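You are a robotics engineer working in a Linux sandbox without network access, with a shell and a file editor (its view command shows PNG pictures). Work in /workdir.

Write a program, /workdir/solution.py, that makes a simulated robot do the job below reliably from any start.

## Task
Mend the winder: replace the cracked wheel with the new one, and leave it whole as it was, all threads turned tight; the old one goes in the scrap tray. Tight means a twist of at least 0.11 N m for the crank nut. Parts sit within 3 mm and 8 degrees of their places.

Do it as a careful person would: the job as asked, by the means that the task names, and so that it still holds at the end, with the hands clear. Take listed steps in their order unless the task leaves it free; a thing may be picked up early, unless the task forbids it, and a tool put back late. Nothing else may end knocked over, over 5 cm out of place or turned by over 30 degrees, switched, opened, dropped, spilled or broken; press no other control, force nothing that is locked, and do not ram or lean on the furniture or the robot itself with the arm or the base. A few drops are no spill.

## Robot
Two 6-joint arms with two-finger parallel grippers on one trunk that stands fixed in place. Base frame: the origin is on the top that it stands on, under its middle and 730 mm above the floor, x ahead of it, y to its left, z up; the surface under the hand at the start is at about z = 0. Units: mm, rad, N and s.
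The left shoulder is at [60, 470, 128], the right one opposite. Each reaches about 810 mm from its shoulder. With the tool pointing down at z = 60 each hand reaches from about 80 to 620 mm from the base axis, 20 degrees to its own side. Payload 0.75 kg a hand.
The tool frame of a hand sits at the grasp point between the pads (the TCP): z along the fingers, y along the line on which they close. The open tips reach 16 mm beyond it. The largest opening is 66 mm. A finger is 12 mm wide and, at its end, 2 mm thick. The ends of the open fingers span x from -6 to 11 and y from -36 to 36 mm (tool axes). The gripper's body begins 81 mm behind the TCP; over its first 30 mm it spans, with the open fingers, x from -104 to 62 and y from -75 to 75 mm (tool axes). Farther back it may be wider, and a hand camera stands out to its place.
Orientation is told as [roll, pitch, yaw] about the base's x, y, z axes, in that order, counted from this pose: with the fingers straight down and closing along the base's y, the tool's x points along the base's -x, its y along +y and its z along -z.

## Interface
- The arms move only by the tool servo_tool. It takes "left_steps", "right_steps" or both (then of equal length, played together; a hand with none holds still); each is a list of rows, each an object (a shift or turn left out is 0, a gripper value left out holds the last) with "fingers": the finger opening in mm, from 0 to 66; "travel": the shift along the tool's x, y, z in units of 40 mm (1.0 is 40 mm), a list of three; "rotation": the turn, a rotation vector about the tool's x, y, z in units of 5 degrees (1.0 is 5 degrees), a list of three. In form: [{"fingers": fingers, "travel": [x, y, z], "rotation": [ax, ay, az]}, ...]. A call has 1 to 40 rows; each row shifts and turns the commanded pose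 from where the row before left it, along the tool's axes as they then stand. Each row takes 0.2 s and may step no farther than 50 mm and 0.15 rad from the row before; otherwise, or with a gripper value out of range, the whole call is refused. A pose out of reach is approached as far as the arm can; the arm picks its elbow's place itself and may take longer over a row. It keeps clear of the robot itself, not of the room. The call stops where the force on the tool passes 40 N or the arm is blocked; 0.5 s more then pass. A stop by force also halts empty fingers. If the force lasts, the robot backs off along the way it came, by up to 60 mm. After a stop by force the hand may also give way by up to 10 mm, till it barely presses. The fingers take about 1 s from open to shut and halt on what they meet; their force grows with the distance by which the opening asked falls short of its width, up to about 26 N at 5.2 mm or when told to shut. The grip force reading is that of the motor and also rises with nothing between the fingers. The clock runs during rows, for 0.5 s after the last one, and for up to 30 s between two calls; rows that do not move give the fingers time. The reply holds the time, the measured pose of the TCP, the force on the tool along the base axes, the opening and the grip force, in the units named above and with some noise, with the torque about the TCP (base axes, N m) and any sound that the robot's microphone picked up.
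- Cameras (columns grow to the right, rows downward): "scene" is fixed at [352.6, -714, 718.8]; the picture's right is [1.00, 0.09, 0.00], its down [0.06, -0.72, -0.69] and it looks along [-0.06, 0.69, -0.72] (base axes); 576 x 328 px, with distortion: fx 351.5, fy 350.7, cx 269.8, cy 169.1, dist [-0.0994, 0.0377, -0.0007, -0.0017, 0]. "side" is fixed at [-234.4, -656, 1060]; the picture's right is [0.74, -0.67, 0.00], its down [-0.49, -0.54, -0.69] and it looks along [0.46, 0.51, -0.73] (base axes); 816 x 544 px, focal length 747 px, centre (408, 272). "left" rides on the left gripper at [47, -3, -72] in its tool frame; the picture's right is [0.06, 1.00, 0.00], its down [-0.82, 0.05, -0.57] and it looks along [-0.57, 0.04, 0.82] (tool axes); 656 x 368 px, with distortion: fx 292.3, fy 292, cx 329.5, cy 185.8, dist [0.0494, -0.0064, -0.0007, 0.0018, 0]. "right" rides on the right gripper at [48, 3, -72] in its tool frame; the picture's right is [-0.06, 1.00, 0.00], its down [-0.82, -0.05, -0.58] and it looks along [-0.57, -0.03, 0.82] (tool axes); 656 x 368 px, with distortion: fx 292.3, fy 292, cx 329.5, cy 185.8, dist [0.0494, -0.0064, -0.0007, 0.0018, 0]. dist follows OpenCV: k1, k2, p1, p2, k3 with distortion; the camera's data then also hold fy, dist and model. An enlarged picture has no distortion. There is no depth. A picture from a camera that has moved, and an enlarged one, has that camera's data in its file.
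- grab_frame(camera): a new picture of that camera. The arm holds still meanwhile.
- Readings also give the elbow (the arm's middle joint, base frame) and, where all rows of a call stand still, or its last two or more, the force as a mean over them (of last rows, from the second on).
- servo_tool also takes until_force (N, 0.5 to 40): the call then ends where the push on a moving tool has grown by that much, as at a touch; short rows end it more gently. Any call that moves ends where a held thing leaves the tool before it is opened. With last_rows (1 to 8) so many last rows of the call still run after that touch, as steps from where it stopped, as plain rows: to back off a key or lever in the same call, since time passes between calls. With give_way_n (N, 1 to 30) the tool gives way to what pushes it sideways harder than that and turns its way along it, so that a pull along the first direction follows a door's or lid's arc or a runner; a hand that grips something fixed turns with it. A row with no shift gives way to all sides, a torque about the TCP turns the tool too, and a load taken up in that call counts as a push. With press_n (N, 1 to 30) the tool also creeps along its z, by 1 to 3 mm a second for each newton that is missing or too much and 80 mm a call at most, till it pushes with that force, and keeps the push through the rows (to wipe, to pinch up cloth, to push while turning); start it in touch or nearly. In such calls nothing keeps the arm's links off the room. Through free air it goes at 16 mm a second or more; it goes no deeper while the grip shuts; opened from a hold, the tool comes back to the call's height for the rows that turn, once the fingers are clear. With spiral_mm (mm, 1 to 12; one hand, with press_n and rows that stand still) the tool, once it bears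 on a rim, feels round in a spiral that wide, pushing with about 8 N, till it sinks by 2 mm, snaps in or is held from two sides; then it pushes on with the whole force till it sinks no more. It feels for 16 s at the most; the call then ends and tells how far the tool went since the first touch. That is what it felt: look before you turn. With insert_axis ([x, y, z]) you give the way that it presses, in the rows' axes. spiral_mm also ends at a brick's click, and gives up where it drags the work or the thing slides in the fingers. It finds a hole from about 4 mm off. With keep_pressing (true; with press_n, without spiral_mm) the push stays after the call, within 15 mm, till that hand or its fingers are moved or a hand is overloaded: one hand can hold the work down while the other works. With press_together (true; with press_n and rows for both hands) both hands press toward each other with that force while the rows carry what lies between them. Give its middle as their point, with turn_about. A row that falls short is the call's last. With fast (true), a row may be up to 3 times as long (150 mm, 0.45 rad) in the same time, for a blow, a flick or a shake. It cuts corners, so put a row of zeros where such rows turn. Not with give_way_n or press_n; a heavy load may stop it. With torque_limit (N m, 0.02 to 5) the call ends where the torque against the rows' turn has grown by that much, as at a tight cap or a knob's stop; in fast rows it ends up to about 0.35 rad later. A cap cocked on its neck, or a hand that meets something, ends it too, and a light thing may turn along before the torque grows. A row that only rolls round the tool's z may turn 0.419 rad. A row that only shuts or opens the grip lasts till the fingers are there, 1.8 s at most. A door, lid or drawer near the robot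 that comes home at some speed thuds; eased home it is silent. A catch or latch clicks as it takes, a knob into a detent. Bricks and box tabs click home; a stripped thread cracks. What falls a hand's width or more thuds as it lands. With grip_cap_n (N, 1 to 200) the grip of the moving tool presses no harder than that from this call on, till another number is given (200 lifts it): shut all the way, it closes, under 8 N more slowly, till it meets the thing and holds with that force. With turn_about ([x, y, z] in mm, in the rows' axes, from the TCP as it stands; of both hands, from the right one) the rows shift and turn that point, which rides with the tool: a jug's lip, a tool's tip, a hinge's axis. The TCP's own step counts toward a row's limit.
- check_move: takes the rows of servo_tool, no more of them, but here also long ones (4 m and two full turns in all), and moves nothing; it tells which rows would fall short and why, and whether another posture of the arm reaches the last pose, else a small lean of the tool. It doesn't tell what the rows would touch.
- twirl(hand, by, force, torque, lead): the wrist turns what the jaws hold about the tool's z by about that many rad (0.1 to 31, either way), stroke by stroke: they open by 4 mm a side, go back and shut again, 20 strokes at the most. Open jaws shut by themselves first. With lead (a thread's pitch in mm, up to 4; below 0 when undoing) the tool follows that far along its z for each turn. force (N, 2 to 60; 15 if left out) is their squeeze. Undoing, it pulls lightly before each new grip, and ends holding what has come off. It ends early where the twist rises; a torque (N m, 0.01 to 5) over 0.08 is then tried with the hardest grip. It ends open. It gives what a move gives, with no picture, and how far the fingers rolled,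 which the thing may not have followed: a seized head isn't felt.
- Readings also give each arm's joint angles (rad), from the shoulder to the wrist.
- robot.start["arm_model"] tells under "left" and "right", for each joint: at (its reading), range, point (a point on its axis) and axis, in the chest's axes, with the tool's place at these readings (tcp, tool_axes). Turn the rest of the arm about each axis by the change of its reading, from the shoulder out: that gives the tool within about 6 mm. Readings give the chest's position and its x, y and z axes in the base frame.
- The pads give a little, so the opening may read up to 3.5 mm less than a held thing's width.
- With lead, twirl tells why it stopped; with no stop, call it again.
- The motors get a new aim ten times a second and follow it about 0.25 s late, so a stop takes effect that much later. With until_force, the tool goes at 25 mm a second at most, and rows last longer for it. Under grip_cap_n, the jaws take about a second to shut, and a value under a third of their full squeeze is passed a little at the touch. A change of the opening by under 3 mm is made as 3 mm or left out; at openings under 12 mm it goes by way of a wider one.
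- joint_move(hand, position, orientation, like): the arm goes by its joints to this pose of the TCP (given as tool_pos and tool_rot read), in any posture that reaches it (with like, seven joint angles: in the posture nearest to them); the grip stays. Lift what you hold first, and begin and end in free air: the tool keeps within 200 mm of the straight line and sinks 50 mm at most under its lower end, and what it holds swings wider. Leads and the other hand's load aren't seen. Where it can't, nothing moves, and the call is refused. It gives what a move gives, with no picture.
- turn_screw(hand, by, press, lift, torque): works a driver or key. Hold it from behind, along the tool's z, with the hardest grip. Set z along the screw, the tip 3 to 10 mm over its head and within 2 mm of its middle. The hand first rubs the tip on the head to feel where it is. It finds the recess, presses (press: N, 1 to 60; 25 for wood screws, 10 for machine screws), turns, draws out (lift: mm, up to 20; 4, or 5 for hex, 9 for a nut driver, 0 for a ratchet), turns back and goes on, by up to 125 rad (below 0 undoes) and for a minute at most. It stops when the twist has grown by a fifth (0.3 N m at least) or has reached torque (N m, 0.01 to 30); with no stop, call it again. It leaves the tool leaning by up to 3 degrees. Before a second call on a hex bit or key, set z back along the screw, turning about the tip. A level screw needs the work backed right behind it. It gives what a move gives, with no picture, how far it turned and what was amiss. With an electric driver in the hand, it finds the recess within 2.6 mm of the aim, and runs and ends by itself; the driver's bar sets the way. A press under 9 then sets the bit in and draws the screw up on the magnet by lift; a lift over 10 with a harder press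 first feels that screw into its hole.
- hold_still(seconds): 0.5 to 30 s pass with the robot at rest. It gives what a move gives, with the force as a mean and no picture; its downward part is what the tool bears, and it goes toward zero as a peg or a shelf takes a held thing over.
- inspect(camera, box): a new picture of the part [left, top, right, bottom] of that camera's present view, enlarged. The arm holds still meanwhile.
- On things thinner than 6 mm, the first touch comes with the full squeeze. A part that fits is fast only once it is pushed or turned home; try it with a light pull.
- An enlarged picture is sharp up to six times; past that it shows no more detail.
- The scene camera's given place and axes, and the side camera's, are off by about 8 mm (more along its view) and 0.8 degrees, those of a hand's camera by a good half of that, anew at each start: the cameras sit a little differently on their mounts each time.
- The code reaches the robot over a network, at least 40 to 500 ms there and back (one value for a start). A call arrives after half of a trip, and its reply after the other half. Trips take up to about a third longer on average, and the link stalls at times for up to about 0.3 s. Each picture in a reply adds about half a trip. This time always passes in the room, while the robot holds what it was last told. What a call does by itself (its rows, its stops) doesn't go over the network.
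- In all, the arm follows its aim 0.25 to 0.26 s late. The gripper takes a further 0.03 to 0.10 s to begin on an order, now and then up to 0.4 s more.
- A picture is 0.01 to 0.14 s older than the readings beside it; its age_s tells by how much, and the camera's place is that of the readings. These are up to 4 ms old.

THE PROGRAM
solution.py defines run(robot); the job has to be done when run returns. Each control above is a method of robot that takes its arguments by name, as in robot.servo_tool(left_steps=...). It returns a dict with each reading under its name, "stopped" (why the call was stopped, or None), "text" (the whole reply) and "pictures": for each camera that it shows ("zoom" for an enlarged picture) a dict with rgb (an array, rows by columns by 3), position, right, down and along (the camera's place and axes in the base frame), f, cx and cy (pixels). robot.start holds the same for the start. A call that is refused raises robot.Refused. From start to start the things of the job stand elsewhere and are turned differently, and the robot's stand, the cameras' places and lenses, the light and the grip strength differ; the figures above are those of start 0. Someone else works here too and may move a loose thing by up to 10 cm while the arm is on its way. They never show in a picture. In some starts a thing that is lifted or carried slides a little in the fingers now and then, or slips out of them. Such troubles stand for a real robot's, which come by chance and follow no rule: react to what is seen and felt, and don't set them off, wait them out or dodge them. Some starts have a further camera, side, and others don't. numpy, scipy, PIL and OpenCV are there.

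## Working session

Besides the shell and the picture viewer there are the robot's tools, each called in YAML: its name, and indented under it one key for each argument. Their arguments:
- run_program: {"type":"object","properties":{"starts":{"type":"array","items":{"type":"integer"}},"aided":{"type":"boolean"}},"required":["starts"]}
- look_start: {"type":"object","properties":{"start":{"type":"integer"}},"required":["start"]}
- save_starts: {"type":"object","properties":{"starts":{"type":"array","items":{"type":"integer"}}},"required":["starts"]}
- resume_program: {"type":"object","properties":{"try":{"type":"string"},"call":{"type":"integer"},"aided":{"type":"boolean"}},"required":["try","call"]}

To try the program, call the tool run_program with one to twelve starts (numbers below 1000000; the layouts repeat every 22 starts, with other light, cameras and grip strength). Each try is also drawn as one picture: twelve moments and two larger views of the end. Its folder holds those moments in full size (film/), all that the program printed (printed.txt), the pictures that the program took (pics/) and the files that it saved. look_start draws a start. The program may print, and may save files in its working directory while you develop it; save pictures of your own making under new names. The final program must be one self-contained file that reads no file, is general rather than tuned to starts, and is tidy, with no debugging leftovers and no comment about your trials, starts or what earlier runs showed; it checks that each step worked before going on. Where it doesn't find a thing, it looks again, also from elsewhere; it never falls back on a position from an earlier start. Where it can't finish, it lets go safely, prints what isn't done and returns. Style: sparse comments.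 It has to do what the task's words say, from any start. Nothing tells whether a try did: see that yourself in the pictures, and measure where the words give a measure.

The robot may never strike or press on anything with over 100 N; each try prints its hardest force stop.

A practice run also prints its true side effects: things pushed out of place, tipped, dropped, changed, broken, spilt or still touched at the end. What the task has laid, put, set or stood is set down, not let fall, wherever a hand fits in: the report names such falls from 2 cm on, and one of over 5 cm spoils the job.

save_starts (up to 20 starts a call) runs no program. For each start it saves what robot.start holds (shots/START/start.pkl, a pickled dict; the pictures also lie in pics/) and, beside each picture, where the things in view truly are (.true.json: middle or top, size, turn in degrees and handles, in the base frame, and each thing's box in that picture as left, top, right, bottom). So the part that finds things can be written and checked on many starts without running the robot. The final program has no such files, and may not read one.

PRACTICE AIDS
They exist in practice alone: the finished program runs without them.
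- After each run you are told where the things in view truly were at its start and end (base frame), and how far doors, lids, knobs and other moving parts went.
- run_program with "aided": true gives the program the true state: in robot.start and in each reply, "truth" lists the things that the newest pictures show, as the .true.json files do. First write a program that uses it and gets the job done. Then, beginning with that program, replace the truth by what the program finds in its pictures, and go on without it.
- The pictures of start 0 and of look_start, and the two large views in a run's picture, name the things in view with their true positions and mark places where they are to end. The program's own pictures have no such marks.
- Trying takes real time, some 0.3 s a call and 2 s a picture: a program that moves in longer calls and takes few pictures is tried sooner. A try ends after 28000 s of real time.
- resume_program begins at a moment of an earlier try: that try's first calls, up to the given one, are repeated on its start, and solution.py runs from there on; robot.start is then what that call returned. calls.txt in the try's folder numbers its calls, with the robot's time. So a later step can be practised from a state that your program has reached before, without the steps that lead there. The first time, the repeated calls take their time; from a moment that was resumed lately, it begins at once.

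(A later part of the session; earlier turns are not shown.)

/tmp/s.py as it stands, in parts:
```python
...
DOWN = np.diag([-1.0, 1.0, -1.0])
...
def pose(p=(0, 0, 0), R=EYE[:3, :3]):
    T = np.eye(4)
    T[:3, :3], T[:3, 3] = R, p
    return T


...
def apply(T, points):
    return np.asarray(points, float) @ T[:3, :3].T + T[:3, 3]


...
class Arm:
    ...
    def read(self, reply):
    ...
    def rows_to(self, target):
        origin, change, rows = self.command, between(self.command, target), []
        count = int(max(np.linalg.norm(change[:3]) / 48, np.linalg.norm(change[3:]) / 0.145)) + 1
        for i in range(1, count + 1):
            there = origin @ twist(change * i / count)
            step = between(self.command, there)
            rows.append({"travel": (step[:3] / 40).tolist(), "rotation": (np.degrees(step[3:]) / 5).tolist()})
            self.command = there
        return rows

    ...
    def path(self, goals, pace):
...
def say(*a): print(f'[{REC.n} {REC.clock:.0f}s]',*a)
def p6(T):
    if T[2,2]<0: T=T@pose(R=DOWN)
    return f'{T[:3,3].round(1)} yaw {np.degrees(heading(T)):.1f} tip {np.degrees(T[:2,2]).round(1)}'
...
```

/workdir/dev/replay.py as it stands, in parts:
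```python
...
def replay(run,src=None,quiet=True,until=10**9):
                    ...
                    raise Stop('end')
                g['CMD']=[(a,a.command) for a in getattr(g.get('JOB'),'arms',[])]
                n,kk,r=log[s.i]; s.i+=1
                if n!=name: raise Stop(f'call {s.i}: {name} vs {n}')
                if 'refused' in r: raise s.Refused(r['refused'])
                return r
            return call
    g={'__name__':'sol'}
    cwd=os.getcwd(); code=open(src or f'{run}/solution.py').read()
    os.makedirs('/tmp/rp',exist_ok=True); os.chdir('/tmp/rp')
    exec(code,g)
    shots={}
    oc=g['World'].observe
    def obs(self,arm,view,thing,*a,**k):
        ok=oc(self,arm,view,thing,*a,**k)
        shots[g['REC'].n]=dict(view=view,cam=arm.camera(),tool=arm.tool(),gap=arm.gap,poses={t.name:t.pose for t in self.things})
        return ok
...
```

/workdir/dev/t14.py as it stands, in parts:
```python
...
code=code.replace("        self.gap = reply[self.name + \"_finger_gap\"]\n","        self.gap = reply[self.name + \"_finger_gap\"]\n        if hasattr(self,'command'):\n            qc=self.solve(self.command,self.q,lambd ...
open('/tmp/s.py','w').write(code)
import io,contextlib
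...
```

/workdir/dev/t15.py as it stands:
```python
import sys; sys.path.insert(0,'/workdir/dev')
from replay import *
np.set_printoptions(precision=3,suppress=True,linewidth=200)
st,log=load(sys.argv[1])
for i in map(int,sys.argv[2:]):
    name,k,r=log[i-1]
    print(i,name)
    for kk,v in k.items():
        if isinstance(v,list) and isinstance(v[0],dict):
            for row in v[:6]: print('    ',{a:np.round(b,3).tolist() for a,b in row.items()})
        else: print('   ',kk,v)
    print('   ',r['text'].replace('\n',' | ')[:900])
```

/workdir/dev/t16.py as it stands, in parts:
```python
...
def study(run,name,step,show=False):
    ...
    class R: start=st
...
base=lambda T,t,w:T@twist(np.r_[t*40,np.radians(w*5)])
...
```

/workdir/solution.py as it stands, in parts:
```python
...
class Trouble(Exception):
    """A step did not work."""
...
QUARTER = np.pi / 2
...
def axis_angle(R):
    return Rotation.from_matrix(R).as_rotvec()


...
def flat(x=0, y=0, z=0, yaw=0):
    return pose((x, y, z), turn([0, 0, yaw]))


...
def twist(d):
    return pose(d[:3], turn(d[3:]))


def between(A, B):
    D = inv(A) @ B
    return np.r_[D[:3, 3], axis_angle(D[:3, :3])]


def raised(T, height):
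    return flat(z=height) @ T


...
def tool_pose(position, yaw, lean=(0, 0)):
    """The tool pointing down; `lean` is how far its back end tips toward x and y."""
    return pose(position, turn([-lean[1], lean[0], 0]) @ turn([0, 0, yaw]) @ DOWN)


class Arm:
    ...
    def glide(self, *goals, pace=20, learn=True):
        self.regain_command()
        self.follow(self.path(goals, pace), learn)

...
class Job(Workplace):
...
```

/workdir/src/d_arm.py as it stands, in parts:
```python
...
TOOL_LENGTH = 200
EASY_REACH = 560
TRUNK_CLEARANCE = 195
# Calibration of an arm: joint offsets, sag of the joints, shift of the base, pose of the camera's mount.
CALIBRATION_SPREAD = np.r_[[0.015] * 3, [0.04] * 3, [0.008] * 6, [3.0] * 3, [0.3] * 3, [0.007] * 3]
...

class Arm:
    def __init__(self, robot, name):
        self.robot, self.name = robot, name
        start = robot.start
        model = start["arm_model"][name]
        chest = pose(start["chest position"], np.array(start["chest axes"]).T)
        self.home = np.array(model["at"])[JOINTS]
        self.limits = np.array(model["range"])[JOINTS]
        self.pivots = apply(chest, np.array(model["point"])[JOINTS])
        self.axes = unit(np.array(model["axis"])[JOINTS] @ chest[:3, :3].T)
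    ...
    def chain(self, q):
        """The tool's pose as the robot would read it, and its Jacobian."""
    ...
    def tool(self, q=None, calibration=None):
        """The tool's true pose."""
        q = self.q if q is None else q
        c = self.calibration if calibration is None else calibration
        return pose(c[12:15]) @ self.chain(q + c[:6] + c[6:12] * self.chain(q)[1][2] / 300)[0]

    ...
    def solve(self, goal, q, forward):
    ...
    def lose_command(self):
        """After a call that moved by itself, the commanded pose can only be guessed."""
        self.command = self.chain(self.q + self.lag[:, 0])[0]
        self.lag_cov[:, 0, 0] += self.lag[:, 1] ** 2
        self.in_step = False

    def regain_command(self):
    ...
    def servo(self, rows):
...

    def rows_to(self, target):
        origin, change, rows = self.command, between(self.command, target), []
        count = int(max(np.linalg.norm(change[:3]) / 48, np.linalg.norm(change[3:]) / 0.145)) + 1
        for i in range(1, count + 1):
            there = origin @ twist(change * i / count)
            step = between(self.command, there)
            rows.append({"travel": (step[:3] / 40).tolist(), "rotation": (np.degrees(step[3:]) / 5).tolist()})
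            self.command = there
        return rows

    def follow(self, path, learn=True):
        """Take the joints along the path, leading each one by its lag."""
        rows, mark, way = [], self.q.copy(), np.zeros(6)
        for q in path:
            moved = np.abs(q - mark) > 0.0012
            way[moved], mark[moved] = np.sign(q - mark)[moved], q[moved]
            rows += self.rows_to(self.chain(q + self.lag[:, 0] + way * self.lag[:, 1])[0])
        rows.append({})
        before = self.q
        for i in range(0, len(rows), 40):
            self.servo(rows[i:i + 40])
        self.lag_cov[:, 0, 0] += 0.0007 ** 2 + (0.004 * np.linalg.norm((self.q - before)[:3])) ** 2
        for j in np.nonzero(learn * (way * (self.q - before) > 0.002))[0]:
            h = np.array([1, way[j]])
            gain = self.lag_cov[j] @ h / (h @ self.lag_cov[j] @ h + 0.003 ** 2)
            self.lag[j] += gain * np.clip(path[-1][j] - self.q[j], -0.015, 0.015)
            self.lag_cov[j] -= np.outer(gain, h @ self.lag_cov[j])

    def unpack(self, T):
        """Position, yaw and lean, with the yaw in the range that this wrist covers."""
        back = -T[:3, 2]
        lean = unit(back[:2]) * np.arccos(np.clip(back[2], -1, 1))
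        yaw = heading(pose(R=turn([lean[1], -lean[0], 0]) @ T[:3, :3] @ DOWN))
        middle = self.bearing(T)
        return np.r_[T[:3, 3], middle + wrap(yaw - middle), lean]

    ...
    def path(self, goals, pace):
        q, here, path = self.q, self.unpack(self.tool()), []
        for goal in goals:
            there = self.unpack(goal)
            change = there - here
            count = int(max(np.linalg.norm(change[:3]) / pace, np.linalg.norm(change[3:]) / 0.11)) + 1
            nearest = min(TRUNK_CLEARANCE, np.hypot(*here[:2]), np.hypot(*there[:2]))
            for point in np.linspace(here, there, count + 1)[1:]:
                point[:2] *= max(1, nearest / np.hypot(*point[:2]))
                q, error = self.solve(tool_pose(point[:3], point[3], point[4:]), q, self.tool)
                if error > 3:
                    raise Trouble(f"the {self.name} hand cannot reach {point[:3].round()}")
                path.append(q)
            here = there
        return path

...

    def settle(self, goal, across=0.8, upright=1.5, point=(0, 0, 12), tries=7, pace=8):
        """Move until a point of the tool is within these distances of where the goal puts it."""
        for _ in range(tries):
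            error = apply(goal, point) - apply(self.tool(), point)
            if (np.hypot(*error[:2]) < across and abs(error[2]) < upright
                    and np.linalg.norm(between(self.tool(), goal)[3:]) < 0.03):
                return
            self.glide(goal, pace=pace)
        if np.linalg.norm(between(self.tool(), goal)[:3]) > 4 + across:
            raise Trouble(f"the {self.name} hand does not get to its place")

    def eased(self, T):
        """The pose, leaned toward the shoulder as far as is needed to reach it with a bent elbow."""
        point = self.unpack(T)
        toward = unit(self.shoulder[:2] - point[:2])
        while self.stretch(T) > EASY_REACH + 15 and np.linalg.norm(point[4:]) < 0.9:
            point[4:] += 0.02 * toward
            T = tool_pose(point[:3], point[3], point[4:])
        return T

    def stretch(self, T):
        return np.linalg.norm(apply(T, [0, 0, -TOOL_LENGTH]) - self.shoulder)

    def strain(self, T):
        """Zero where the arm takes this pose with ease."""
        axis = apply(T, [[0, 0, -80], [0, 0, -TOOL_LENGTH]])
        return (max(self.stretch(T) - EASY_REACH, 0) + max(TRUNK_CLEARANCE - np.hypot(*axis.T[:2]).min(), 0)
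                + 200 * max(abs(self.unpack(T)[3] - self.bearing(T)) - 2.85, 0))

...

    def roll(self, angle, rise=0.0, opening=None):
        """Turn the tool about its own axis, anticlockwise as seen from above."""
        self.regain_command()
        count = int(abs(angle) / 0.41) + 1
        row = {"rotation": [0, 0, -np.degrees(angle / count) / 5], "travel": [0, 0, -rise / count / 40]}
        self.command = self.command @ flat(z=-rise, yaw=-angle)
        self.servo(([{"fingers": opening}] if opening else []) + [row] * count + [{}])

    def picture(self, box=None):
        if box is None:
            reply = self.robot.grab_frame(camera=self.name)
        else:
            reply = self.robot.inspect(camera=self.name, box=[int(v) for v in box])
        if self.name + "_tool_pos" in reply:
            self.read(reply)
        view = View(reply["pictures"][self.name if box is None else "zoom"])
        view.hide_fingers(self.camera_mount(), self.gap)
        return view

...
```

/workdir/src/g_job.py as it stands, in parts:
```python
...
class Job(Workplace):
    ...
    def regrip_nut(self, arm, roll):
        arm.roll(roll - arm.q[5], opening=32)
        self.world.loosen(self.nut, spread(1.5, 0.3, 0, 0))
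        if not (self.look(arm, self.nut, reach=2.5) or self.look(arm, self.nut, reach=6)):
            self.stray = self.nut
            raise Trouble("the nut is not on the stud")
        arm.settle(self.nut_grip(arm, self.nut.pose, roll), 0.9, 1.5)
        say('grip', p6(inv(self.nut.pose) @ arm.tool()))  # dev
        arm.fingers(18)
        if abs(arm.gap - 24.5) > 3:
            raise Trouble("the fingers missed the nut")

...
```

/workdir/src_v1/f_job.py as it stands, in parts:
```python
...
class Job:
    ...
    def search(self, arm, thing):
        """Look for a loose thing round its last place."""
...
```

```bash
cd /workdir; cat > dev/t17.py <<'E'
exec(open('/workdir/dev/t16.py').read().split("if __name__")[0])
def rnd(T,f):
    return pose(T[:3,3].round(1),f(T[:3,:3]))
F={'none':lambda R:R}
for d in (4,5): 
    F[f'euler{d}']=lambda R,d=d:Rotation.from_euler('xyz',Rotation.from_matrix(R@DOWN).as_euler('xyz').round(d)).as_matrix()@DOWN
    F[f'quat{d}']=lambda R,d=d:Rotation.from_quat(Rotation.from_matrix(R).as_quat().round(d)).as_matrix()
    F[f'rv{d}']=lambda R,d=d:Rotation.from_rotvec(Rotation.from_matrix(R@DOWN).as_rotvec().round(d)).as_matrix()@DOWN
for h,f in F.items():
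    print(f'{h:10}',end='')
    for run,name in (('runs/019_start0','right'),('runs/012_start4','left'),('runs/019_start0','left')):
        o=study(run,name,lambda T,t,w:rnd(base(T,t,w),f)); o=o[o[:,0]<174]; print(o[:,1:7].std(0),o[:,1:7].mean(0),end=' || ')
    print()
print(study('runs/019_start0','right',lambda T,t,w:rnd(base(T,t,w),F['euler4']))[::2].round(0))
E
python3 dev/t17.py | sed 's/\. / /g'
```

```text
none      [ 2.7 11.4  9   2.7  6.5  6.2] [  1  -23.1 -10.9   0.3  -1.1   5.3] || [ 2.8 10.2  6.7  2.3  3.8  5.7] [ -1.8 -16.7 -10.8   1.4   2.8  -4.8] || [ 3.8  8  10.1  3.2  4.5  7.5] [ -0.6 -13.1 -11    1.2   5.6  -4.3] || 
euler4    [ 3  11.4  9.1  2.8  6.6  6.6] [  1.3 -23.6 -10    0.9  -1.5   5.6] || [ 2.9 10   7   2.3  3.9  5.9] [ -2.1 -17  -10.7   1.5   3.6  -6.1] || [ 3.8  7.9 10.2  3.2  4.7  7.5] [ -0.4 -13  -11.4   0.8   6.1  -3.9] || 
quat4     [ 2.9 11.6  9   3.4  6.7  6.4] [  1.4 -23.7  -9.7  -0.3  -2.1   5.5] || [ 2.8 10.1  7   2.4  3.9  5.7] [ -1.6 -17.2 -10.4   0.7   3.2  -5.4] || [ 3.8  8.1 10.1  3.2  4.4  7.7] [ -0.8 -13.4 -10.5   1    5.1  -4.3] || 
rv4       [ 3.5 11.1  8.6  2.9  6.5  7 ] [  1.5 -23.3 -10.7   0   -0.8   7.1] || [ 2.9 10.2  6.7  2.2  3.8  5.7] [ -2.1 -16.6 -11.2   2.3   3.1  -4.9] || [ 3.8  8  10.3  3.2  4.4  7.6] [ -0.8 -13  -11.4   1.3   5.8  -4.2] || 
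euler5    [ 2.7 11.4  9   2.7  6.5  6.3] [  1.1 -22.9 -11.2   0.3  -0.9   5.4] || [ 2.8 10.2  6.7  2.3  3.8  5.7] [ -1.8 -16.7 -10.8   1.4   2.8  -4.8] || [ 3.7  8  10.1  3.2  4.5  7.4] [ -0.3 -13.3 -10.6   1.2   5.4  -4.1] || 
quat5     [ 2.8 11.4  8.9  2.8  6.5  6.3] [  1.2 -23.1 -10.9   0.3  -1    5.6] || [ 2.8 10.1  6.7  2.3  3.8  5.7] [ -2  -17  -10.7   1.4   3.1  -4.9] || [ 3.7  8  10   3.2  4.5  7.4] [ -0.3 -13.3 -10.7   1.2   5.5  -4.2] || 
rv5       [ 2.7 11.4  9   2.7  6.5  6.3] [  1  -22.5 -11.6   0.4  -0.9   5.4] || [ 2.8 10.2  6.7  2.3  3.8  5.7] [ -2  -16.9 -10.4   1.4   2.7  -5 ] || [ 3.8  8  10.1  3.2  4.4  7.5] [ -0.6 -13.1 -10.9   1.2   5.4  -4.4] || 
[[  5   2  -1  -5  -0  -1  -1  19 262  -4.]
 [  9   6 -13 -11  -0  -3   3  15 574  10.]
 [ 12  -4 -37  10   2 -12  -7  17 573  -6.]
 [ 15  -4  -3 -31   2  11  -1   2 585  -7.]
 [ 17  -4  -7 -26   4   8  -5   2 586  -7.]
 [ 19  -2 -31 -11   0  -2   6   7 580  12.]
 [ 22  -4 -32 -11   3   5  -5   2 580  25.]
 [ 24   2 -33 -16   2  12   1   2 579  25.]
 [ 26   2 -18  -5   2   2   0   2 580  25.]
 [ 28   2 -21  -7   2   5  -4  14 581 -25.]
 [ 31   0 -32 -10   2  -3  13  40 581  18.]
 [ 33   0 -19  -4   4   1   7   2 580  25.]
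 [ 35  -1 -21  -3   2  -2  -6  14 581 -25.]
 [ 38  -1 -33 -16   3   8   9  40 579  18.]
 [ 40  -0 -19 -35   4  17   2   2 578  25.]
 [ 42  -1 -18 -30   3  17   1   2 579  25.]
 [ 44  -1 -23 -18  -0   9   0   2 580  25.]
 [ 46   3 -32  -8   2   2   2   2 580  25.]
 [ 48  -0 -32 -10   2   6  -5   3 580 -26.]
 [ 51   0 -21  -5   2  -8  15   7 581  25.]
 [ 53   0 -39  -5   3  -0  -3   2 581  25.]
 [ 55   1 -28 -16   3  -3  13   2 580  25.]
 [ 57   1 -27 -16   4  -2  13   2 580  25.]
 [ 59   1 -28 -15   2  -1   0  14 580 -25.]
 [ 62   0 -20  -4   1  -6  13  40 582  18.]
 [ 64   0 -19  -5   1  -7  12   2 582  25.]
 [ 66   0 -33  10   4 -20   7   2 583  25.]
 [ 68   0 -34   6  -0  -6   5   2 582  25.]
 [ 70   0 -33   5  -0  -6   5   2 582  25.]
 [ 72   0 -36 -11   1  -7   2  31 573  -7.]
 [ 75   8 -10  -9   1  -4  10   5 572  -7.]
 [ 78   3 -41  15   6 -18   4   4 584  -7.]
 [ 80   3 -23 -10   4  -9   6   2 583  -7.]
 [ 82   3 -23  -7   2  -9  13   7 581  12.]
 [ 85   2 -24  -5   3  -9   6   2 582  25.]
 [ 87   0 -14  -5   0  -5   4   2 581  25.]
 [ 89   0 -20  -0   2  -7   0   3 581 -26.]
 [ 92   6 -38  -2   1  -7  14   7 582  25.]
 [ 94   2 -27  -1  -1  -7   8   2 582  25.]
 [ 96   0 -26  -6  -2  -2  -2   3 582 -26.]
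 [ 99   2 -33 -14   2   1  15   7 582  25.]
 [101   2 -39 -10   3  -4  14   2 582  25.]
 [103   2 -10 -21   1   6   3   2 581  25.]
 [105   2 -39   3   2  -7   2   2 582  25.]
 [107   2 -31 -12   0   3  -3  14 582 -25.]
 [110   0 -24   2   2  -8  13  40 581  18.]
 [112   0 -33  -6   1 -12  16   2 582  25.]
 [114   1 -42   1  -2  -7   3   2 581  25.]
 [116   2 -41  -1  -2  -6   2  14 582 -25.]
 [118   1 -31 -14  -0  -2   7   2 583 -25.]
 [120   1 -20  -5  -0 -11   7   4 588 -25.]
 [123   3  -4  -5   2  -4   7   6 374 -24.]
 [125   4  -6 -15  -2  -7  15   2 374 -23.]
 [127   5  -1  -6   1  -6  13   2 372 -23.]
 [129  21  -2  -8  -3  -3  30  19 260  -4.]
 [151   5  -7 -11   3  -3   3   2 416 -12.]
 [154   1 -12  -5  -2  -3  10   4 543  11.]
 [156   1 -34 -20   1   5  11   2 543  11.]
 [158   1 -33 -15  -8   3   8   2 543  11.]
 [160   1 -33 -18  -7   3   7   2 543  11.]
 [162   1 -21 -19  -6   2  13   2 538  11.]
 [164   1 -20 -20  -6   9   7   2 538  11.]
 [166   1  -9 -19  -0   2   1   2 538  11.]
 [168   2 -10 -19  -2  -1   1   2 538  11.]
 [170   7  -1 -17   3   5   9  12 474  11.]
 [172   4  -5  -1  -6  -3  17   8 347   7.]
 [177  -3  -2 -23   2   8  -8   6 339   8.]
 [180   2 -21 -20   2   2  -9   6 358   7.]
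 [184  -4  -2  -8  -4   1   4   8 346   7.]
 [189  -2  -3 -20  -0   2  -3   6 340   8.]
 [192   2 -22 -20  -1   4  -6   6 357   7.]
 [196  -4  -4  -1  -7  -6   7   8 348   7.]
 [201   5 -17 -21  -5   5  -3   6 348  14.]]
```

```bash
cd /workdir; cat > dev/t18.py <<'E'
import sys; sys.path.insert(0,'/workdir/dev')
from replay import *
run=sys.argv[1]; lo,hi=int(sys.argv[2]),int(sys.argv[3])
code=open(f'{run}/solution.py').read()
code=code.replace("            self.command = there\n","            self.command = there; say('ROW',p6(there),apply(there,[0,0,-200]).round(0))\n")
open('/tmp/s.py','w').write(code)
import io,contextlib
b=io.StringIO()
with contextlib.redirect_stdout(b): replay(run,'/tmp/s.py',quiet=False,until=hi)
for l in b.getvalue().split('\n'):
    if l.startswith('[') and int(l[1:].split()[0])>=lo: print(l[:260])
E
python3 dev/t18.py runs/019_start0 173 175 | sed 's/\. / /g; s/  */ /g'; python3 dev/t15.py runs/019_start0 175 | tail -1
```

```text
[173 338s] see tray: n 11 share 0.61 d [0.1 3.2 0.4] [ 0.1 -0.1 0.2] sd [4.4 1.1 1.4] [0.4 0.3 0.6]
[173 338s] ROW [ 369.6 -284.3 98.8] yaw 1.6 tip [-17 -1.2] [ 310 -288 290.]
[173 338s] ROW [ 369.5 -284.3 102.8] yaw 1.6 tip [-17 -1.2] [ 310 -288 294.]
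[173 338s] ROW [ 369.4 -284.3 106.8] yaw 1.6 tip [-17 -1.2] [ 310 -289 298.]
[173 338s] ROW [ 369.4 -284.3 110.8] yaw 1.6 tip [-17 -1.2] [ 310 -289 302.]
[173 338s] ROW [ 369.3 -284.3 114.8] yaw 1.6 tip [-17 -1.2] [ 310 -289 306.]
[174 341s] ROW [ 346.3 -275.8 111.8] yaw 1.7 tip [-16.7 -0.9] [ 288 -279 303.]
[174 341s] ROW [ 327 -265.7 111.7] yaw 1.7 tip [-16.6 -0.9] [ 269 -269 303.]
[174 341s] ROW [ 307.7 -255.6 111.6] yaw 1.7 tip [-16.6 -0.9] [ 250 -259 303.]
[174 341s] ROW [ 288.4 -245.5 111.5] yaw 1.7 tip [-16.5 -0.8] [ 231 -248 303.]
[174 341s] ROW [ 269.2 -235.4 111.4] yaw 1.7 tip [-16.4 -0.8] [ 212 -238 303.]
[174 341s] ROW [ 250 -225.3 111.4] yaw 1.7 tip [-16.4 -0.7] [ 193 -228 303.]
[174 341s] ROW [ 232 -212.6 107.7] yaw 1.8 tip [-16.1 -0.1] [ 176 -213 300.]
[174 341s] ROW [ 212.6 -202.4 107.7] yaw 1.8 tip [-16 -0.] [ 157 -203 300.]
[174 341s] ROW [ 193.2 -192.2 107.8] yaw 1.8 tip [-16 0.] [ 137 -192 300.]
[174 341s] ROW [ 173.9 -182 107.9] yaw 1.8 tip [-16 0.1] [ 118 -182 300.]
[174 341s] ROW [ 154.6 -171.8 107.9] yaw 1.9 tip [-16.1 0.2] [ 99 -171 300.]
[174 341s] ROW [ 134.6 -161.6 107.8] yaw 1.8 tip [-15.9 0.2] [ 79 -161 300.]
[174 341s] ROW [ 115.3 -151.4 107.9] yaw 1.8 tip [-15.9 0.3] [ 60 -150 300.]
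[174 341s] ROW [ 116 -154.4 84 ] yaw 1.9 tip [-16.1 0.7] [ 60 -152 276.]
[174 341s] ROW [ 116.1 -154.6 62.6] yaw 1.9 tip [-16.1 0.7] [ 60 -152 254.]
[175 344s] ===== put the cracked wheel in the tray
[175 344s] cpu 7
    clock: 343.7 | left_tool_pos: [121.2, 295.0, 105.6] | left_tool_rot: [-0.002, 0.004, -1.538] | left_force: [0.4, -0.6, -0.3] | left_torque: [0.03, 0.0, 0.04] | left_finger_gap: 45.0 | left_grasp_force: 0.1 | left_joint angles: [1.234, -0.499, 0.0, 2.461, 0.0, 1.183, -0.305] | left_elbow: [30.2, 556.0, 419.9] | right_tool_pos: [181.9, -193.9, 106.7] | right_tool_rot: [-0.035, -0.272, 0.04] | right_force: [0.0, -2.3, -0.9] | right_torque: [0.03, 0.06, 0.09] | right_finger_gap: 39.1 | right_grasp_force: 26.1 | right_joint angles: [1.333, -0.127, 0.0, 2.162, -0.307, 1.086, 1.44] | right_elbow: [65.0, -450.1, 432.9] | right hand out of reach, approached as far as the arm can: row 10 (row 10: the arm would meet the robot's body; short by 8.0 mm and 0.0 rad) | right joints allow a turn about the tool's z of: [1.571, -4.363] | chest position: [-0.1, -0.1, 128.0] | chest axes: [[1.0, 0.0, 0.0], [
```

```bash
cd /workdir; cat > dev/x1.py <<'E'

def _run(robot):
    import re
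    job=Job(robot); L,R=job.arms
    L.glide(tool_pose((125,290,200),-QUARTER),pace=35)
    R.glide(tool_pose((280,-250,200),0),pace=35)
    def row(a,b):
        s=between(a,b); return {'travel':(s[:3]/40).tolist(),'rotation':(np.degrees(s[3:])/5).tolist()}
    first=True
    for z in (50,110,200):
      for yaw in (-90,0,90,180):
        for lean in (0,-0.28,0.28):
          out=[]
          for b in (20,0,-30,-46,-65):
            d=np.array([np.cos(np.radians(b)),np.sin(np.radians(b))])
            P=[R.command]; p0=R.command[:3,3]
            for k in (0.5,1): P.append(tool_pose(p0,np.radians(yaw)*k,(lean*k,0)))
            rs=np.arange(300,110,-10)
            for r in rs: P.append(tool_pose((*(r*d),z),np.radians(yaw),(lean,0)))
            t=robot.r.check_move(right_steps=[row(a,c) for a,c in zip(P,P[1:])])['text']
            if first: print(t[:900]); first=False
            m=re.search(r'row (\d+): ([^;]*)',t)
            out.append('ok' if not m else f"{rs[int(m[1])-3] if int(m[1])>2 else 'x'}{'B' if 'body' in m[2] else m[2][:8]}")
          print(z,yaw,lean,out)
E
cat src/[a-g]_*.py dev/wrap.py dev/x1.py > solution.py
```

```text
(no output)
```

run_program:
  starts: [0]

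```text
start 0: the program ran to its end; ended at 39 s after 184 calls; force stops 0; side effects: none; picture: runs/023_start0/film.png
truly, at the start (base frame, mm): new wheel middle [375.0, 227.0, 27.0], turned 173.0 degrees; crank middle [372.0, 12.0, 84.0], turned 90.0 degrees; crank nut middle [372.0, -10.0, 76.0], turned -90.0 degrees; cracked wheel middle [372.0, -10.0, 49.0], turned -90.0 degrees; scrap tray top [372.0, -310.0, 12.0], turned -90.0 degrees; winder base middle [372.0, -60.0, 87.0], turned -90.0 degrees; parts board middle [372.0, -60.0, 4.0], turned -90.0 degrees; scrap tray middle [372.0, -310.0, 23.0], turned -90.0 degrees; winder leaflet middle [632.0, -41.0, 133.0], turned -89.0 degrees
truly, at the end (base frame, mm): new wheel middle [375.0, 227.0, 27.0], turned 173.0 degrees; crank middle [372.0, 12.0, 84.0], turned 90.0 degrees; crank nut middle [372.0, -10.0, 76.0], turned -90.0 degrees; cracked wheel middle [372.0, -10.0, 49.0], turned -90.0 degrees; scrap tray top [372.0, -310.0, 12.0], turned -90.0 degrees; scrap tray middle [372.0, -310.0, 23.0], turned -90.0 degrees; winder base middle [372.0, -60.0, 87.0], turned -90.0 degrees; parts board middle [372.0, -60.0, 4.0], turned -90.0 degrees; winder leaflet middle [632.0, -41.0, 133.0], turned -89.0 degrees
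right hand would fall short: row 3, 4, 5, 14, 15, 16, 17, 18, 19, 20, 21 (row 3: the arm is stretched; short by 28.0 mm and 0.0 rad; no clear posture reaches the last pose from here; it does with the tool turned by [0.0, 0.524, 0.0] rad about the base axes)
50 -90 0 ['300the arm ', '160B', '170B', '190B', '260B']
50 -90 -0.28 ['250B', '220B', '230joint 6 ', '270joint 6 ', '300joint 6 ']
50 -90 0.28 ['300the arm ', 'ok', 'ok', '130B', '170B']
50 0 0 ['300the arm ', '160B', '170B', '190B', '260B']
50 0 -0.28 ['250B', '220B', '220B', '250B', '300B']
50 0 0.28 ['300the arm ', 'ok', 'ok', '130B', '170B']
50 90 0 ['300the arm ', '160B', '170B', '190B', '260B']
50 90 -0.28 ['250B', '220B', '220B', '250B', '300B']
50 90 0.28 ['300joint 2 ', 'ok', 'ok', '130B', '170B']
50 180 0 ['300the arm ', '160B', '170B', '190B', '260B']
50 180 -0.28 ['250B', '220B', '220B', '250B', '300B']
50 180 0.28 ['300the arm ', 'ok', 'ok', '130B', '180B']
110 -90 0 ['300the arm ', '160B', '170B', '190B', '260B']
110 -90 -0.28 ['300the arm ', '220B', '220B', '250B', '300B']
110 -90 0.28 ['300the arm ', 'ok', 'ok', '130B', '170B']
110 0 0 ['300the arm ', '160B', '170B', '190B', '260B']
110 0 -0.28 ['300the arm ', '220B', '220B', '250B', '300B']
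110 0 0.28 ['300the arm ', 'ok', 'ok', '130B', '170B']
110 90 0 ['300the arm ', '160B', '170B', '190B', '260B']
110 90 -0.28 ['300the arm ', '220B', '220B', '250B', '300B']
110 90 0.28 ['300the arm ', 'ok', 'ok', '130B', '170B']
110 180 0 ['300the arm ', '160B', '170B', '190B', '260B']
110 180 -0.28 ['300the arm ', '220B', '220B', '250B', '300B']
110 180 0.28 ['300the arm ', 'ok', 'ok', '130B', '180B']
200 -90 0 ['300the arm ', '160B', '170B', '190B', '260B']
200 -90 -0.28 ['300the arm ', '220B', '220B', '250B', '300B']
200 -90 0.28 ['300joint 5 ', '300joint 5 ', 'ok', '130B', '170B']
200 0 0 ['300the arm ', '160B', '170B', '190B', '260B']
200 0 -0.28 ['300the arm ', '220B', '220B', '250B', '300B']
200 0 0.28 ['300the arm ', '300joint 5 ', 'ok', '130B', '170B']
200 90 0 ['300the arm ', '160B', '170B', '190B', '260B']
200 90 -0.28 ['300the arm ', '220B', '220B', '250B', '300B']
200 90 0.28 ['300the arm ', '300the arm ', 'ok', '130B', '170B']
200 180 0 ['300the arm ', '160B', '170B', '190B', '260B']
200 180 -0.28 ['300the arm ', '220B', '220B', '250B', '300B']
200 180 0.28 ['300joint 5 ', '300joint 5 ', 'ok', '130B', '180B']
[4 7s] cpu 1
```

```bash
cd /workdir; cat runs/023_start0/printed.txt
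```

```text
right hand would fall short: row 3, 4, 5, 14, 15, 16, 17, 18, 19, 20, 21 (row 3: the arm is stretched; short by 28.0 mm and 0.0 rad; no clear posture reaches the last pose from here; it does with the tool turned by [0.0, 0.524, 0.0] rad about the base axes)
50 -90 0 ['300the arm ', '160B', '170B', '190B', '260B']
50 -90 -0.28 ['250B', '220B', '230joint 6 ', '270joint 6 ', '300joint 6 ']
50 -90 0.28 ['300the arm ', 'ok', 'ok', '130B', '170B']
50 0 0 ['300the arm ', '160B', '170B', '190B', '260B']
50 0 -0.28 ['250B', '220B', '220B', '250B', '300B']
50 0 0.28 ['300the arm ', 'ok', 'ok', '130B', '170B']
50 90 0 ['300the arm ', '160B', '170B', '190B', '260B']
50 90 -0.28 ['250B', '220B', '220B', '250B', '300B']
50 90 0.28 ['300joint 2 ', 'ok', 'ok', '130B', '170B']
50 180 0 ['300the arm ', '160B', '170B', '190B', '260B']
50 180 -0.28 ['250B', '220B', '220B', '250B', '300B']
50 180 0.28 ['300the arm ', 'ok', 'ok', '130B', '180B']
110 -90 0 ['300the arm ', '160B', '170B', '190B', '260B']
110 -90 -0.28 ['300the arm ', '220B', '220B', '250B', '300B']
110 -90 0.28 ['300the arm ', 'ok', 'ok', '130B', '170B']
110 0 0 ['300the arm ', '160B', '170B', '190B', '260B']
110 0 -0.28 ['300the arm ', '220B', '220B', '250B', '300B']
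110 0 0.28 ['300the arm ', 'ok', 'ok', '130B', '170B']
110 90 0 ['300the arm ', '160B', '170B', '190B', '260B']
110 90 -0.28 ['300the arm ', '220B', '220B', '250B', '300B']
110 90 0.28 ['300the arm ', 'ok', 'ok', '130B', '170B']
110 180 0 ['300the arm ', '160B', '170B', '190B', '260B']
110 180 -0.28 ['300the arm ', '220B', '220B', '250B', '300B']
110 180 0.28 ['300the arm ', 'ok', 'ok', '130B', '180B']
200 -90 0 ['300the arm ', '160B', '170B', '190B', '260B']
200 -90 -0.28 ['300the arm ', '220B', '220B', '250B', '300B']
200 -90 0.28 ['300joint 5 ', '300joint 5 ', 'ok', '130B', '170B']
200 0 0 ['300the arm ', '160B', '170B', '190B', '260B']
200 0 -0.28 ['300the arm ', '220B', '220B', '250B', '300B']
200 0 0.28 ['300the arm ', '300joint 5 ', 'ok', '130B', '170B']
200 90 0 ['300the arm ', '160B', '170B', '190B', '260B']
200 90 -0.28 ['300the arm ', '220B', '220B', '250B', '300B']
200 90 0.28 ['300the arm ', '300the arm ', 'ok', '130B', '170B']
200 180 0 ['300the arm ', '160B', '170B', '190B', '260B']
200 180 -0.28 ['300the arm ', '220B', '220B', '250B', '300B']
200 180 0.28 ['300joint 5 ', '300joint 5 ', 'ok', '130B', '180B']
[4 7s] cpu 1
```

```bash
cd /workdir; python3 - <<'E'
p='src/d_arm.py'; s=open(p).read()
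def rep(a,b):
    global s
    assert s.count(a)==1,(s.count(a),a); s=s.replace(a,b)
rep("TRUNK_CLEARANCE = 195\n","TRUNK_SLOPE = 0.27\n")
rep('''        self.command = self.chain(self.q + self.lag[:, 0])[0]
        angles =''','''        self.command = on_grid(self.chain(self.q + self.lag[:, 0])[0])
        angles =''')
rep('''class Arm:
''','''def on_grid(T):
    """The robot keeps its commanded place to a tenth of a millimetre."""
    return pose(T[:3, 3].round(1), T[:3, :3])


class Arm:
''')
rep('''    def rows_to(self, target):
        origin, change, rows = self.command, between(self.command, target), []
        count = int(max(np.linalg.norm(change[:3]) / 48, np.linalg.norm(change[3:]) / 0.145)) + 1
        for i in range(1, count + 1):
            there = origin @ twist(change * i / count)
            step = between(self.command, there)
            rows.append({"travel": (step[:3] / 40).tolist(), "rotation": (np.degrees(step[3:]) / 5).tolist()})
            self.command = there
        return rows

    def follow(self, path, learn=True):
''','''    def row(self, step):
        self.command = on_grid(self.command @ twist(step))
        return {"travel": (step[:3] / 40).tolist(), "rotation": (np.degrees(step[3:]) / 5).tolist()}

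    def rows_to(self, target):
        origin, change = self.command, between(self.command, target)
        count = int(max(np.linalg.norm(change[:3]) / 48, np.linalg.norm(change[3:]) / 0.145)) + 1
        return [self.row(between(self.command, on_grid(origin @ twist(change * (i + 1) / count))))
                for i in range(count)]

    def follow(self, path, learn=True, urge=0):
''')
rep("self.chain(q + self.lag[:, 0] + way * self.lag[:, 1])[0])","self.chain(q + self.lag[:, 0] + way * (self.lag[:, 1] + urge))[0])")
rep("self.lag[j] += gain * np.clip(path[-1][j] - self.q[j], -0.015, 0.015)","self.lag[j] += gain * np.clip((path[-1] - self.q + way * urge)[j], -0.015, 0.015)")
rep('''            nearest = min(TRUNK_CLEARANCE, np.hypot(*here[:2]), np.hypot(*there[:2]))
''','')
rep('''                point[:2] *= max(1, nearest / np.hypot(*point[:2]))
''','')
a=s.index('    def settle('); b=s.index('    def eased(')
s=s[:a]+'''    def trim(self, error, point):
        """The joint steps that undo a small error; the sticky shoulder stays if the wrist can make up for it."""
        slope = self.chain(self.q)[1]
        slope[:3] += np.cross(slope[3:].T, self.tool()[:3, :3] @ point).T
        scale = np.r_[1, 1, 1, 20, 20, 20]
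        step = np.linalg.lstsq(slope * scale[:, None] * [1, 0, 1, 1, 1, 1], error * scale, rcond=1e-9)[0]
        return step if np.linalg.norm((error - slope @ step)[3:]) < 0.018 else np.linalg.solve(slope, error)

    def settle(self, goal, across=0.8, upright=1.5, point=(0, 0, 12)):
        """Move until a point of the tool is within these distances of where the goal puts it."""
        self.regain_command()
        stuck = np.zeros(6)
        for tries_left in range(8, -1, -1):
            here, before = self.tool(), self.q
            error = np.r_[apply(goal, point) - apply(here, point), axis_angle(goal[:3, :3] @ here[:3, :3].T)]
            aligned = np.linalg.norm(error[3:]) < 0.03
            slack = 0 if tries_left else 3
            if aligned and np.hypot(*error[:2]) < across + slack and abs(error[2]) < upright + slack:
                say('settled in', 8 - tries_left, error[:3].round(1), (error[3:] * 1e3).round())  # dev
                return
            if not aligned or np.linalg.norm(error[:3]) > 7:
                self.glide(goal, pace=8)
                continue
            step = self.trim(error, point)
            stuck *= stuck * step > 0
            self.follow([before + step], urge=0.003 * np.abs(stuck))
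            stuck = (stuck + np.sign(step)) * (np.abs(step) > LEAST_STEP) * (np.abs(self.q - before) < 0.0015)
        raise Trouble(f"the {self.name} hand does not get to its place")

'''+s[b:]
rep("> 0.0012\n","> LEAST_STEP\n")
rep("TRUNK_SLOPE = 0.27\n","TRUNK_SLOPE = 0.27\nLEAST_STEP = 0.0012\n")
rep('''        """The pose, leaned toward the shoulder as far as is needed to reach it with a bent elbow."""
        point = self.unpack(T)
''','''        """The pose, moved off the trunk and leaned toward the shoulder as far as is needed to reach it."""
        T = flat(x=self.crowding(T)) @ T
        point = self.unpack(T)
''')
rep('''    def strain(self, T):
        """Zero where the arm takes this pose with ease."""
        axis = apply(T, [[0, 0, -80], [0, 0, -TOOL_LENGTH]])
        return (max(self.stretch(T) - EASY_REACH, 0) + max(TRUNK_CLEARANCE - np.hypot(*axis.T[:2]).min(), 0)
                + 200''','''    def crowding(self, T):
        """How far the wrist lies behind the line that keeps the arm off the trunk."""
        x, y, _ = apply(T, [0, 0, -TOOL_LENGTH]) - self.shoulder
        return max(-TRUNK_SLOPE * y * self.side - x, 0)

    def strain(self, T):
        """Zero where the arm takes this pose with ease."""
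        return (max(self.stretch(T) - EASY_REACH, 0) + 2 * self.crowding(T)
                + 200''')
a=s.index('    def roll('); b=s.index('    def picture(')
s=s[:a]+'''    def rolled(self):
        """How far the wrist is turned from its middle, anticlockwise as seen from above."""
        return self.q[5] * np.sign(-self.axes[5] @ self.home_tool[:3, 2])

    def roll(self, angle, rise=0.0, opening=None):
        self.regain_command()
        count = int(abs(angle) / 0.41) + 1
        rises = np.diff(np.linspace(0, rise, count + 1).round(1))
        rows = [self.row(-np.array([0, 0, up, 0, 0, angle / count])) for up in rises]
        self.servo(([{"fingers": opening}] if opening else []) + rows + [{}])

'''+s[b:]
open(p,'w').write(s)
p='src/g_job.py'; s=open(p).read()
s=s.replace('arm.q[5]','arm.rolled()')
open(p,'w').write(s)
E
grep -n "TRUNK_CL\|settle(" src/*.py
cat > dev/x1.py <<'E'

def _run(robot):
    job=Job(robot); L,R=job.arms
    L.glide(tool_pose((125,290,200),-QUARTER),pace=35)
    rng=np.random.default_rng(0)
    for xy in ((240,58),(240,-60)):
        g=tool_pose((*xy,92),QUARTER)
        R.glide(R.eased(raised(g,80)),g,pace=30); say('stretch',R.stretch(g))
        for i in range(14):
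            d=rng.normal(size=3)*[1.5,1.5,1.5]+[0,0,(i%3==0)*12]
            try: R.settle(flat(*d)@g,0.7,1.5)
            except Trouble as e: say(e)
        say(R.lag.T*1e3)
E
cat src/[a-g]_*.py dev/wrap.py dev/x1.py > solution.py
```

```text
src/d_arm.py:193:    def settle(self, goal, across=0.8, upright=1.5, point=(0, 0, 12)):
src/f_work.py:111:            spot *= max(1, (TRUNK_CLEARANCE + 10) / np.linalg.norm(spot))
src/f_work.py:193:        arm.settle(raised(goal, 18), 1.5, 3)
src/f_work.py:194:        arm.settle(goal, 1, 1)
src/f_work.py:233:        arm.settle(raised(goal, 8), 3, 2.5)
src/f_work.py:270:            arm.settle(raised(goal, entry + 3), play / 2, 1.5, arm.grip[:3, 3])
src/g_job.py:92:        arm.settle(self.over_axle(height + NUT_HOLD + 19, yaw), 1.5, 3)
src/g_job.py:93:        arm.settle(self.over_axle(height + NUT_HOLD, yaw), 1.5, 2)
src/g_job.py:101:        arm.settle(self.nut_grip(arm, self.nut.pose, roll), 0.9, 1.5)
src/g_job.py:248:            spot *= max(1, (TRUNK_CLEARANCE + 10) / np.linalg.norm(spot))
src/g_job.py:308:        arm.settle(raised(seat, STUD_TOP + 5 - CRANK_SEAT) @ inv(arm.grip), 2, 3)
```

run_program:
  starts: [0]

```text
start 0: the program ran to its end; ended at 113 s after 93 calls; force stops 0; side effects: none; picture: runs/024_start0/film.png
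truly, at the start (base frame, mm): new wheel middle [375.0, 227.0, 27.0], turned 173.0 degrees; crank middle [372.0, 12.0, 84.0], turned 90.0 degrees; crank nut middle [372.0, -10.0, 76.0], turned -90.0 degrees; cracked wheel middle [372.0, -10.0, 49.0], turned -90.0 degrees; scrap tray top [372.0, -310.0, 12.0], turned -90.0 degrees; winder base middle [372.0, -60.0, 87.0], turned -90.0 degrees; parts board middle [372.0, -60.0, 4.0], turned -90.0 degrees; scrap tray middle [372.0, -310.0, 23.0], turned -90.0 degrees; winder leaflet middle [632.0, -41.0, 133.0], turned -89.0 degrees
truly, at the end (base frame, mm): new wheel middle [375.0, 227.0, 27.0], turned 173.0 degrees; crank middle [372.0, 12.0, 84.0], turned 90.0 degrees; crank nut middle [372.0, -10.0, 76.0], turned -90.0 degrees; cracked wheel middle [372.0, -10.0, 49.0], turned -90.0 degrees; scrap tray top [372.0, -310.0, 12.0], turned -90.0 degrees; winder base middle [372.0, -60.0, 87.0], turned -90.0 degrees; parts board middle [372.0, -60.0, 4.0], turned -90.0 degrees; scrap tray middle [372.0, -310.0, 23.0], turned -90.0 degrees; winder leaflet middle [632.0, -41.0, 133.0], turned -89.0 degrees
[4 10s] stretch 581.6082549104682
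[9 16s] settled in 5 [ 0.  -0.5 -0.7] [-0. -2. -0.]
[11 18s] settled in 2 [-0.  -0.5 -0.8] [ 3. -3. -0.]
[19 27s] settled in 8 [ 0.2  0.4 -1.5] [-4.  3. -1.]
[21 30s] settled in 2 [ 0.2 -0.4 -1.4] [ 5. -3. -0.]
[25 34s] settled in 4 [0.3 0.5 1.3] [ 5. -1. -0.]
[26 35s] settled in 1 [-0.1 -0.4 -0.5] [-0.  0.  2.]
[27 36s] settled in 1 [0.4 0.5 0.3] [ 5. -2.  2.]
[29 39s] settled in 2 [-0.5 -0.3 -1.5] [ 5. -2.  2.]
[31 41s] settled in 2 [0.1 0.1 1.1] [ 3. -2. -2.]
[36 47s] settled in 5 [ 0.2 -0.5  0.6] [-1.  2. -0.]
[39 50s] settled in 3 [0.2 0.3 0.1] [ 2.  2. -0.]
[46 58s] settled in 7 [-0.4 -0.3  0.8] [-9.  5. -0.]
[54 66s] settled in 8 [-0.1 -0.4  0.2] [-5.  2. -0.]
[56 69s] settled in 2 [0.4 0.2 0.2] [ 2.  0. -0.]
[56 69s] [[ -2.28 -22.93  -9.26  -0.6    0.59  -1.97]
 [  4.76  13.76   5.64   2.03   1.31   5.24]]
[57 72s] stretch 477.0301145420486
[59 74s] settled in 2 [ 0.1 -0.4 -0.6] [-7.  1. -0.]
[61 76s] settled in 2 [0.6 0.2 0.4] [-0.  3. -0.]
[67 83s] settled in 6 [-0.4 -0.3 -0.1] [-14.   7.  -0.]
[70 86s] settled in 3 [0.4 0.  0.2] [-14.   5.  -3.]
[71 88s] settled in 1 [0.5 0.  0. ] [ 4. -2.  2.]
[73 90s] settled in 2 [-0.1 -0.7  0.7] [ 2.  0. -4.]
[74 91s] settled in 1 [-0.3  0.6 -0.2] [ 2.  2. -4.]
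[76 94s] settled in 2 [ 0.4 -0.5 -0.9] [ 4. -5. -2.]
[77 95s] settled in 1 [ 0.5 -0.1 -0.3] [-2.  4. -2.]
[78 96s] settled in 1 [ 0.2 -0.2 -0.9] [ 1. -2. -2.]
[82 100s] settled in 4 [ 0.4 -0.5 -0.5] [-5.  2. -0.]
[87 106s] settled in 5 [-0.4 -0.3 -0.2] [-3.  1.  2.]
[89 108s] settled in 2 [-0.2  0.5 -0.3] [ 3. -0.  2.]
[93 113s] settled in 4 [ 0.4 -0.3  0.2] [ 7. -5.  2.]
[93 113s] [[ -1.09 -19.62  -8.19   1.17  -3.34   0.51]
 [  4.55  12.93   5.73   1.2    1.09   4.63]]
[93 113s] cpu 1
```

```bash
cd /workdir; cat runs/024_start0/printed.txt
```

```text
[4 10s] stretch 581.6082549104682
[9 16s] settled in 5 [ 0.  -0.5 -0.7] [-0. -2. -0.]
[11 18s] settled in 2 [-0.  -0.5 -0.8] [ 3. -3. -0.]
[19 27s] settled in 8 [ 0.2  0.4 -1.5] [-4.  3. -1.]
[21 30s] settled in 2 [ 0.2 -0.4 -1.4] [ 5. -3. -0.]
[25 34s] settled in 4 [0.3 0.5 1.3] [ 5. -1. -0.]
[26 35s] settled in 1 [-0.1 -0.4 -0.5] [-0.  0.  2.]
[27 36s] settled in 1 [0.4 0.5 0.3] [ 5. -2.  2.]
[29 39s] settled in 2 [-0.5 -0.3 -1.5] [ 5. -2.  2.]
[31 41s] settled in 2 [0.1 0.1 1.1] [ 3. -2. -2.]
[36 47s] settled in 5 [ 0.2 -0.5  0.6] [-1.  2. -0.]
[39 50s] settled in 3 [0.2 0.3 0.1] [ 2.  2. -0.]
[46 58s] settled in 7 [-0.4 -0.3  0.8] [-9.  5. -0.]
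[54 66s] settled in 8 [-0.1 -0.4  0.2] [-5.  2. -0.]
[56 69s] settled in 2 [0.4 0.2 0.2] [ 2.  0. -0.]
[56 69s] [[ -2.28 -22.93  -9.26  -0.6    0.59  -1.97]
 [  4.76  13.76   5.64   2.03   1.31   5.24]]
[57 72s] stretch 477.0301145420486
[59 74s] settled in 2 [ 0.1 -0.4 -0.6] [-7.  1. -0.]
[61 76s] settled in 2 [0.6 0.2 0.4] [-0.  3. -0.]
[67 83s] settled in 6 [-0.4 -0.3 -0.1] [-14.   7.  -0.]
[70 86s] settled in 3 [0.4 0.  0.2] [-14.   5.  -3.]
[71 88s] settled in 1 [0.5 0.  0. ] [ 4. -2.  2.]
[73 90s] settled in 2 [-0.1 -0.7  0.7] [ 2.  0. -4.]
[74 91s] settled in 1 [-0.3  0.6 -0.2] [ 2.  2. -4.]
[76 94s] settled in 2 [ 0.4 -0.5 -0.9] [ 4. -5. -2.]
[77 95s] settled in 1 [ 0.5 -0.1 -0.3] [-2.  4. -2.]
[78 96s] settled in 1 [ 0.2 -0.2 -0.9] [ 1. -2. -2.]
[82 100s] settled in 4 [ 0.4 -0.5 -0.5] [-5.  2. -0.]
[87 106s] settled in 5 [-0.4 -0.3 -0.2] [-3.  1.  2.]
[89 108s] settled in 2 [-0.2  0.5 -0.3] [ 3. -0.  2.]
[93 113s] settled in 4 [ 0.4 -0.3  0.2] [ 7. -5.  2.]
[93 113s] [[ -1.09 -19.62  -8.19   1.17  -3.34   0.51]
 [  4.55  12.93   5.73   1.2    1.09   4.63]]
[93 113s] cpu 1
```

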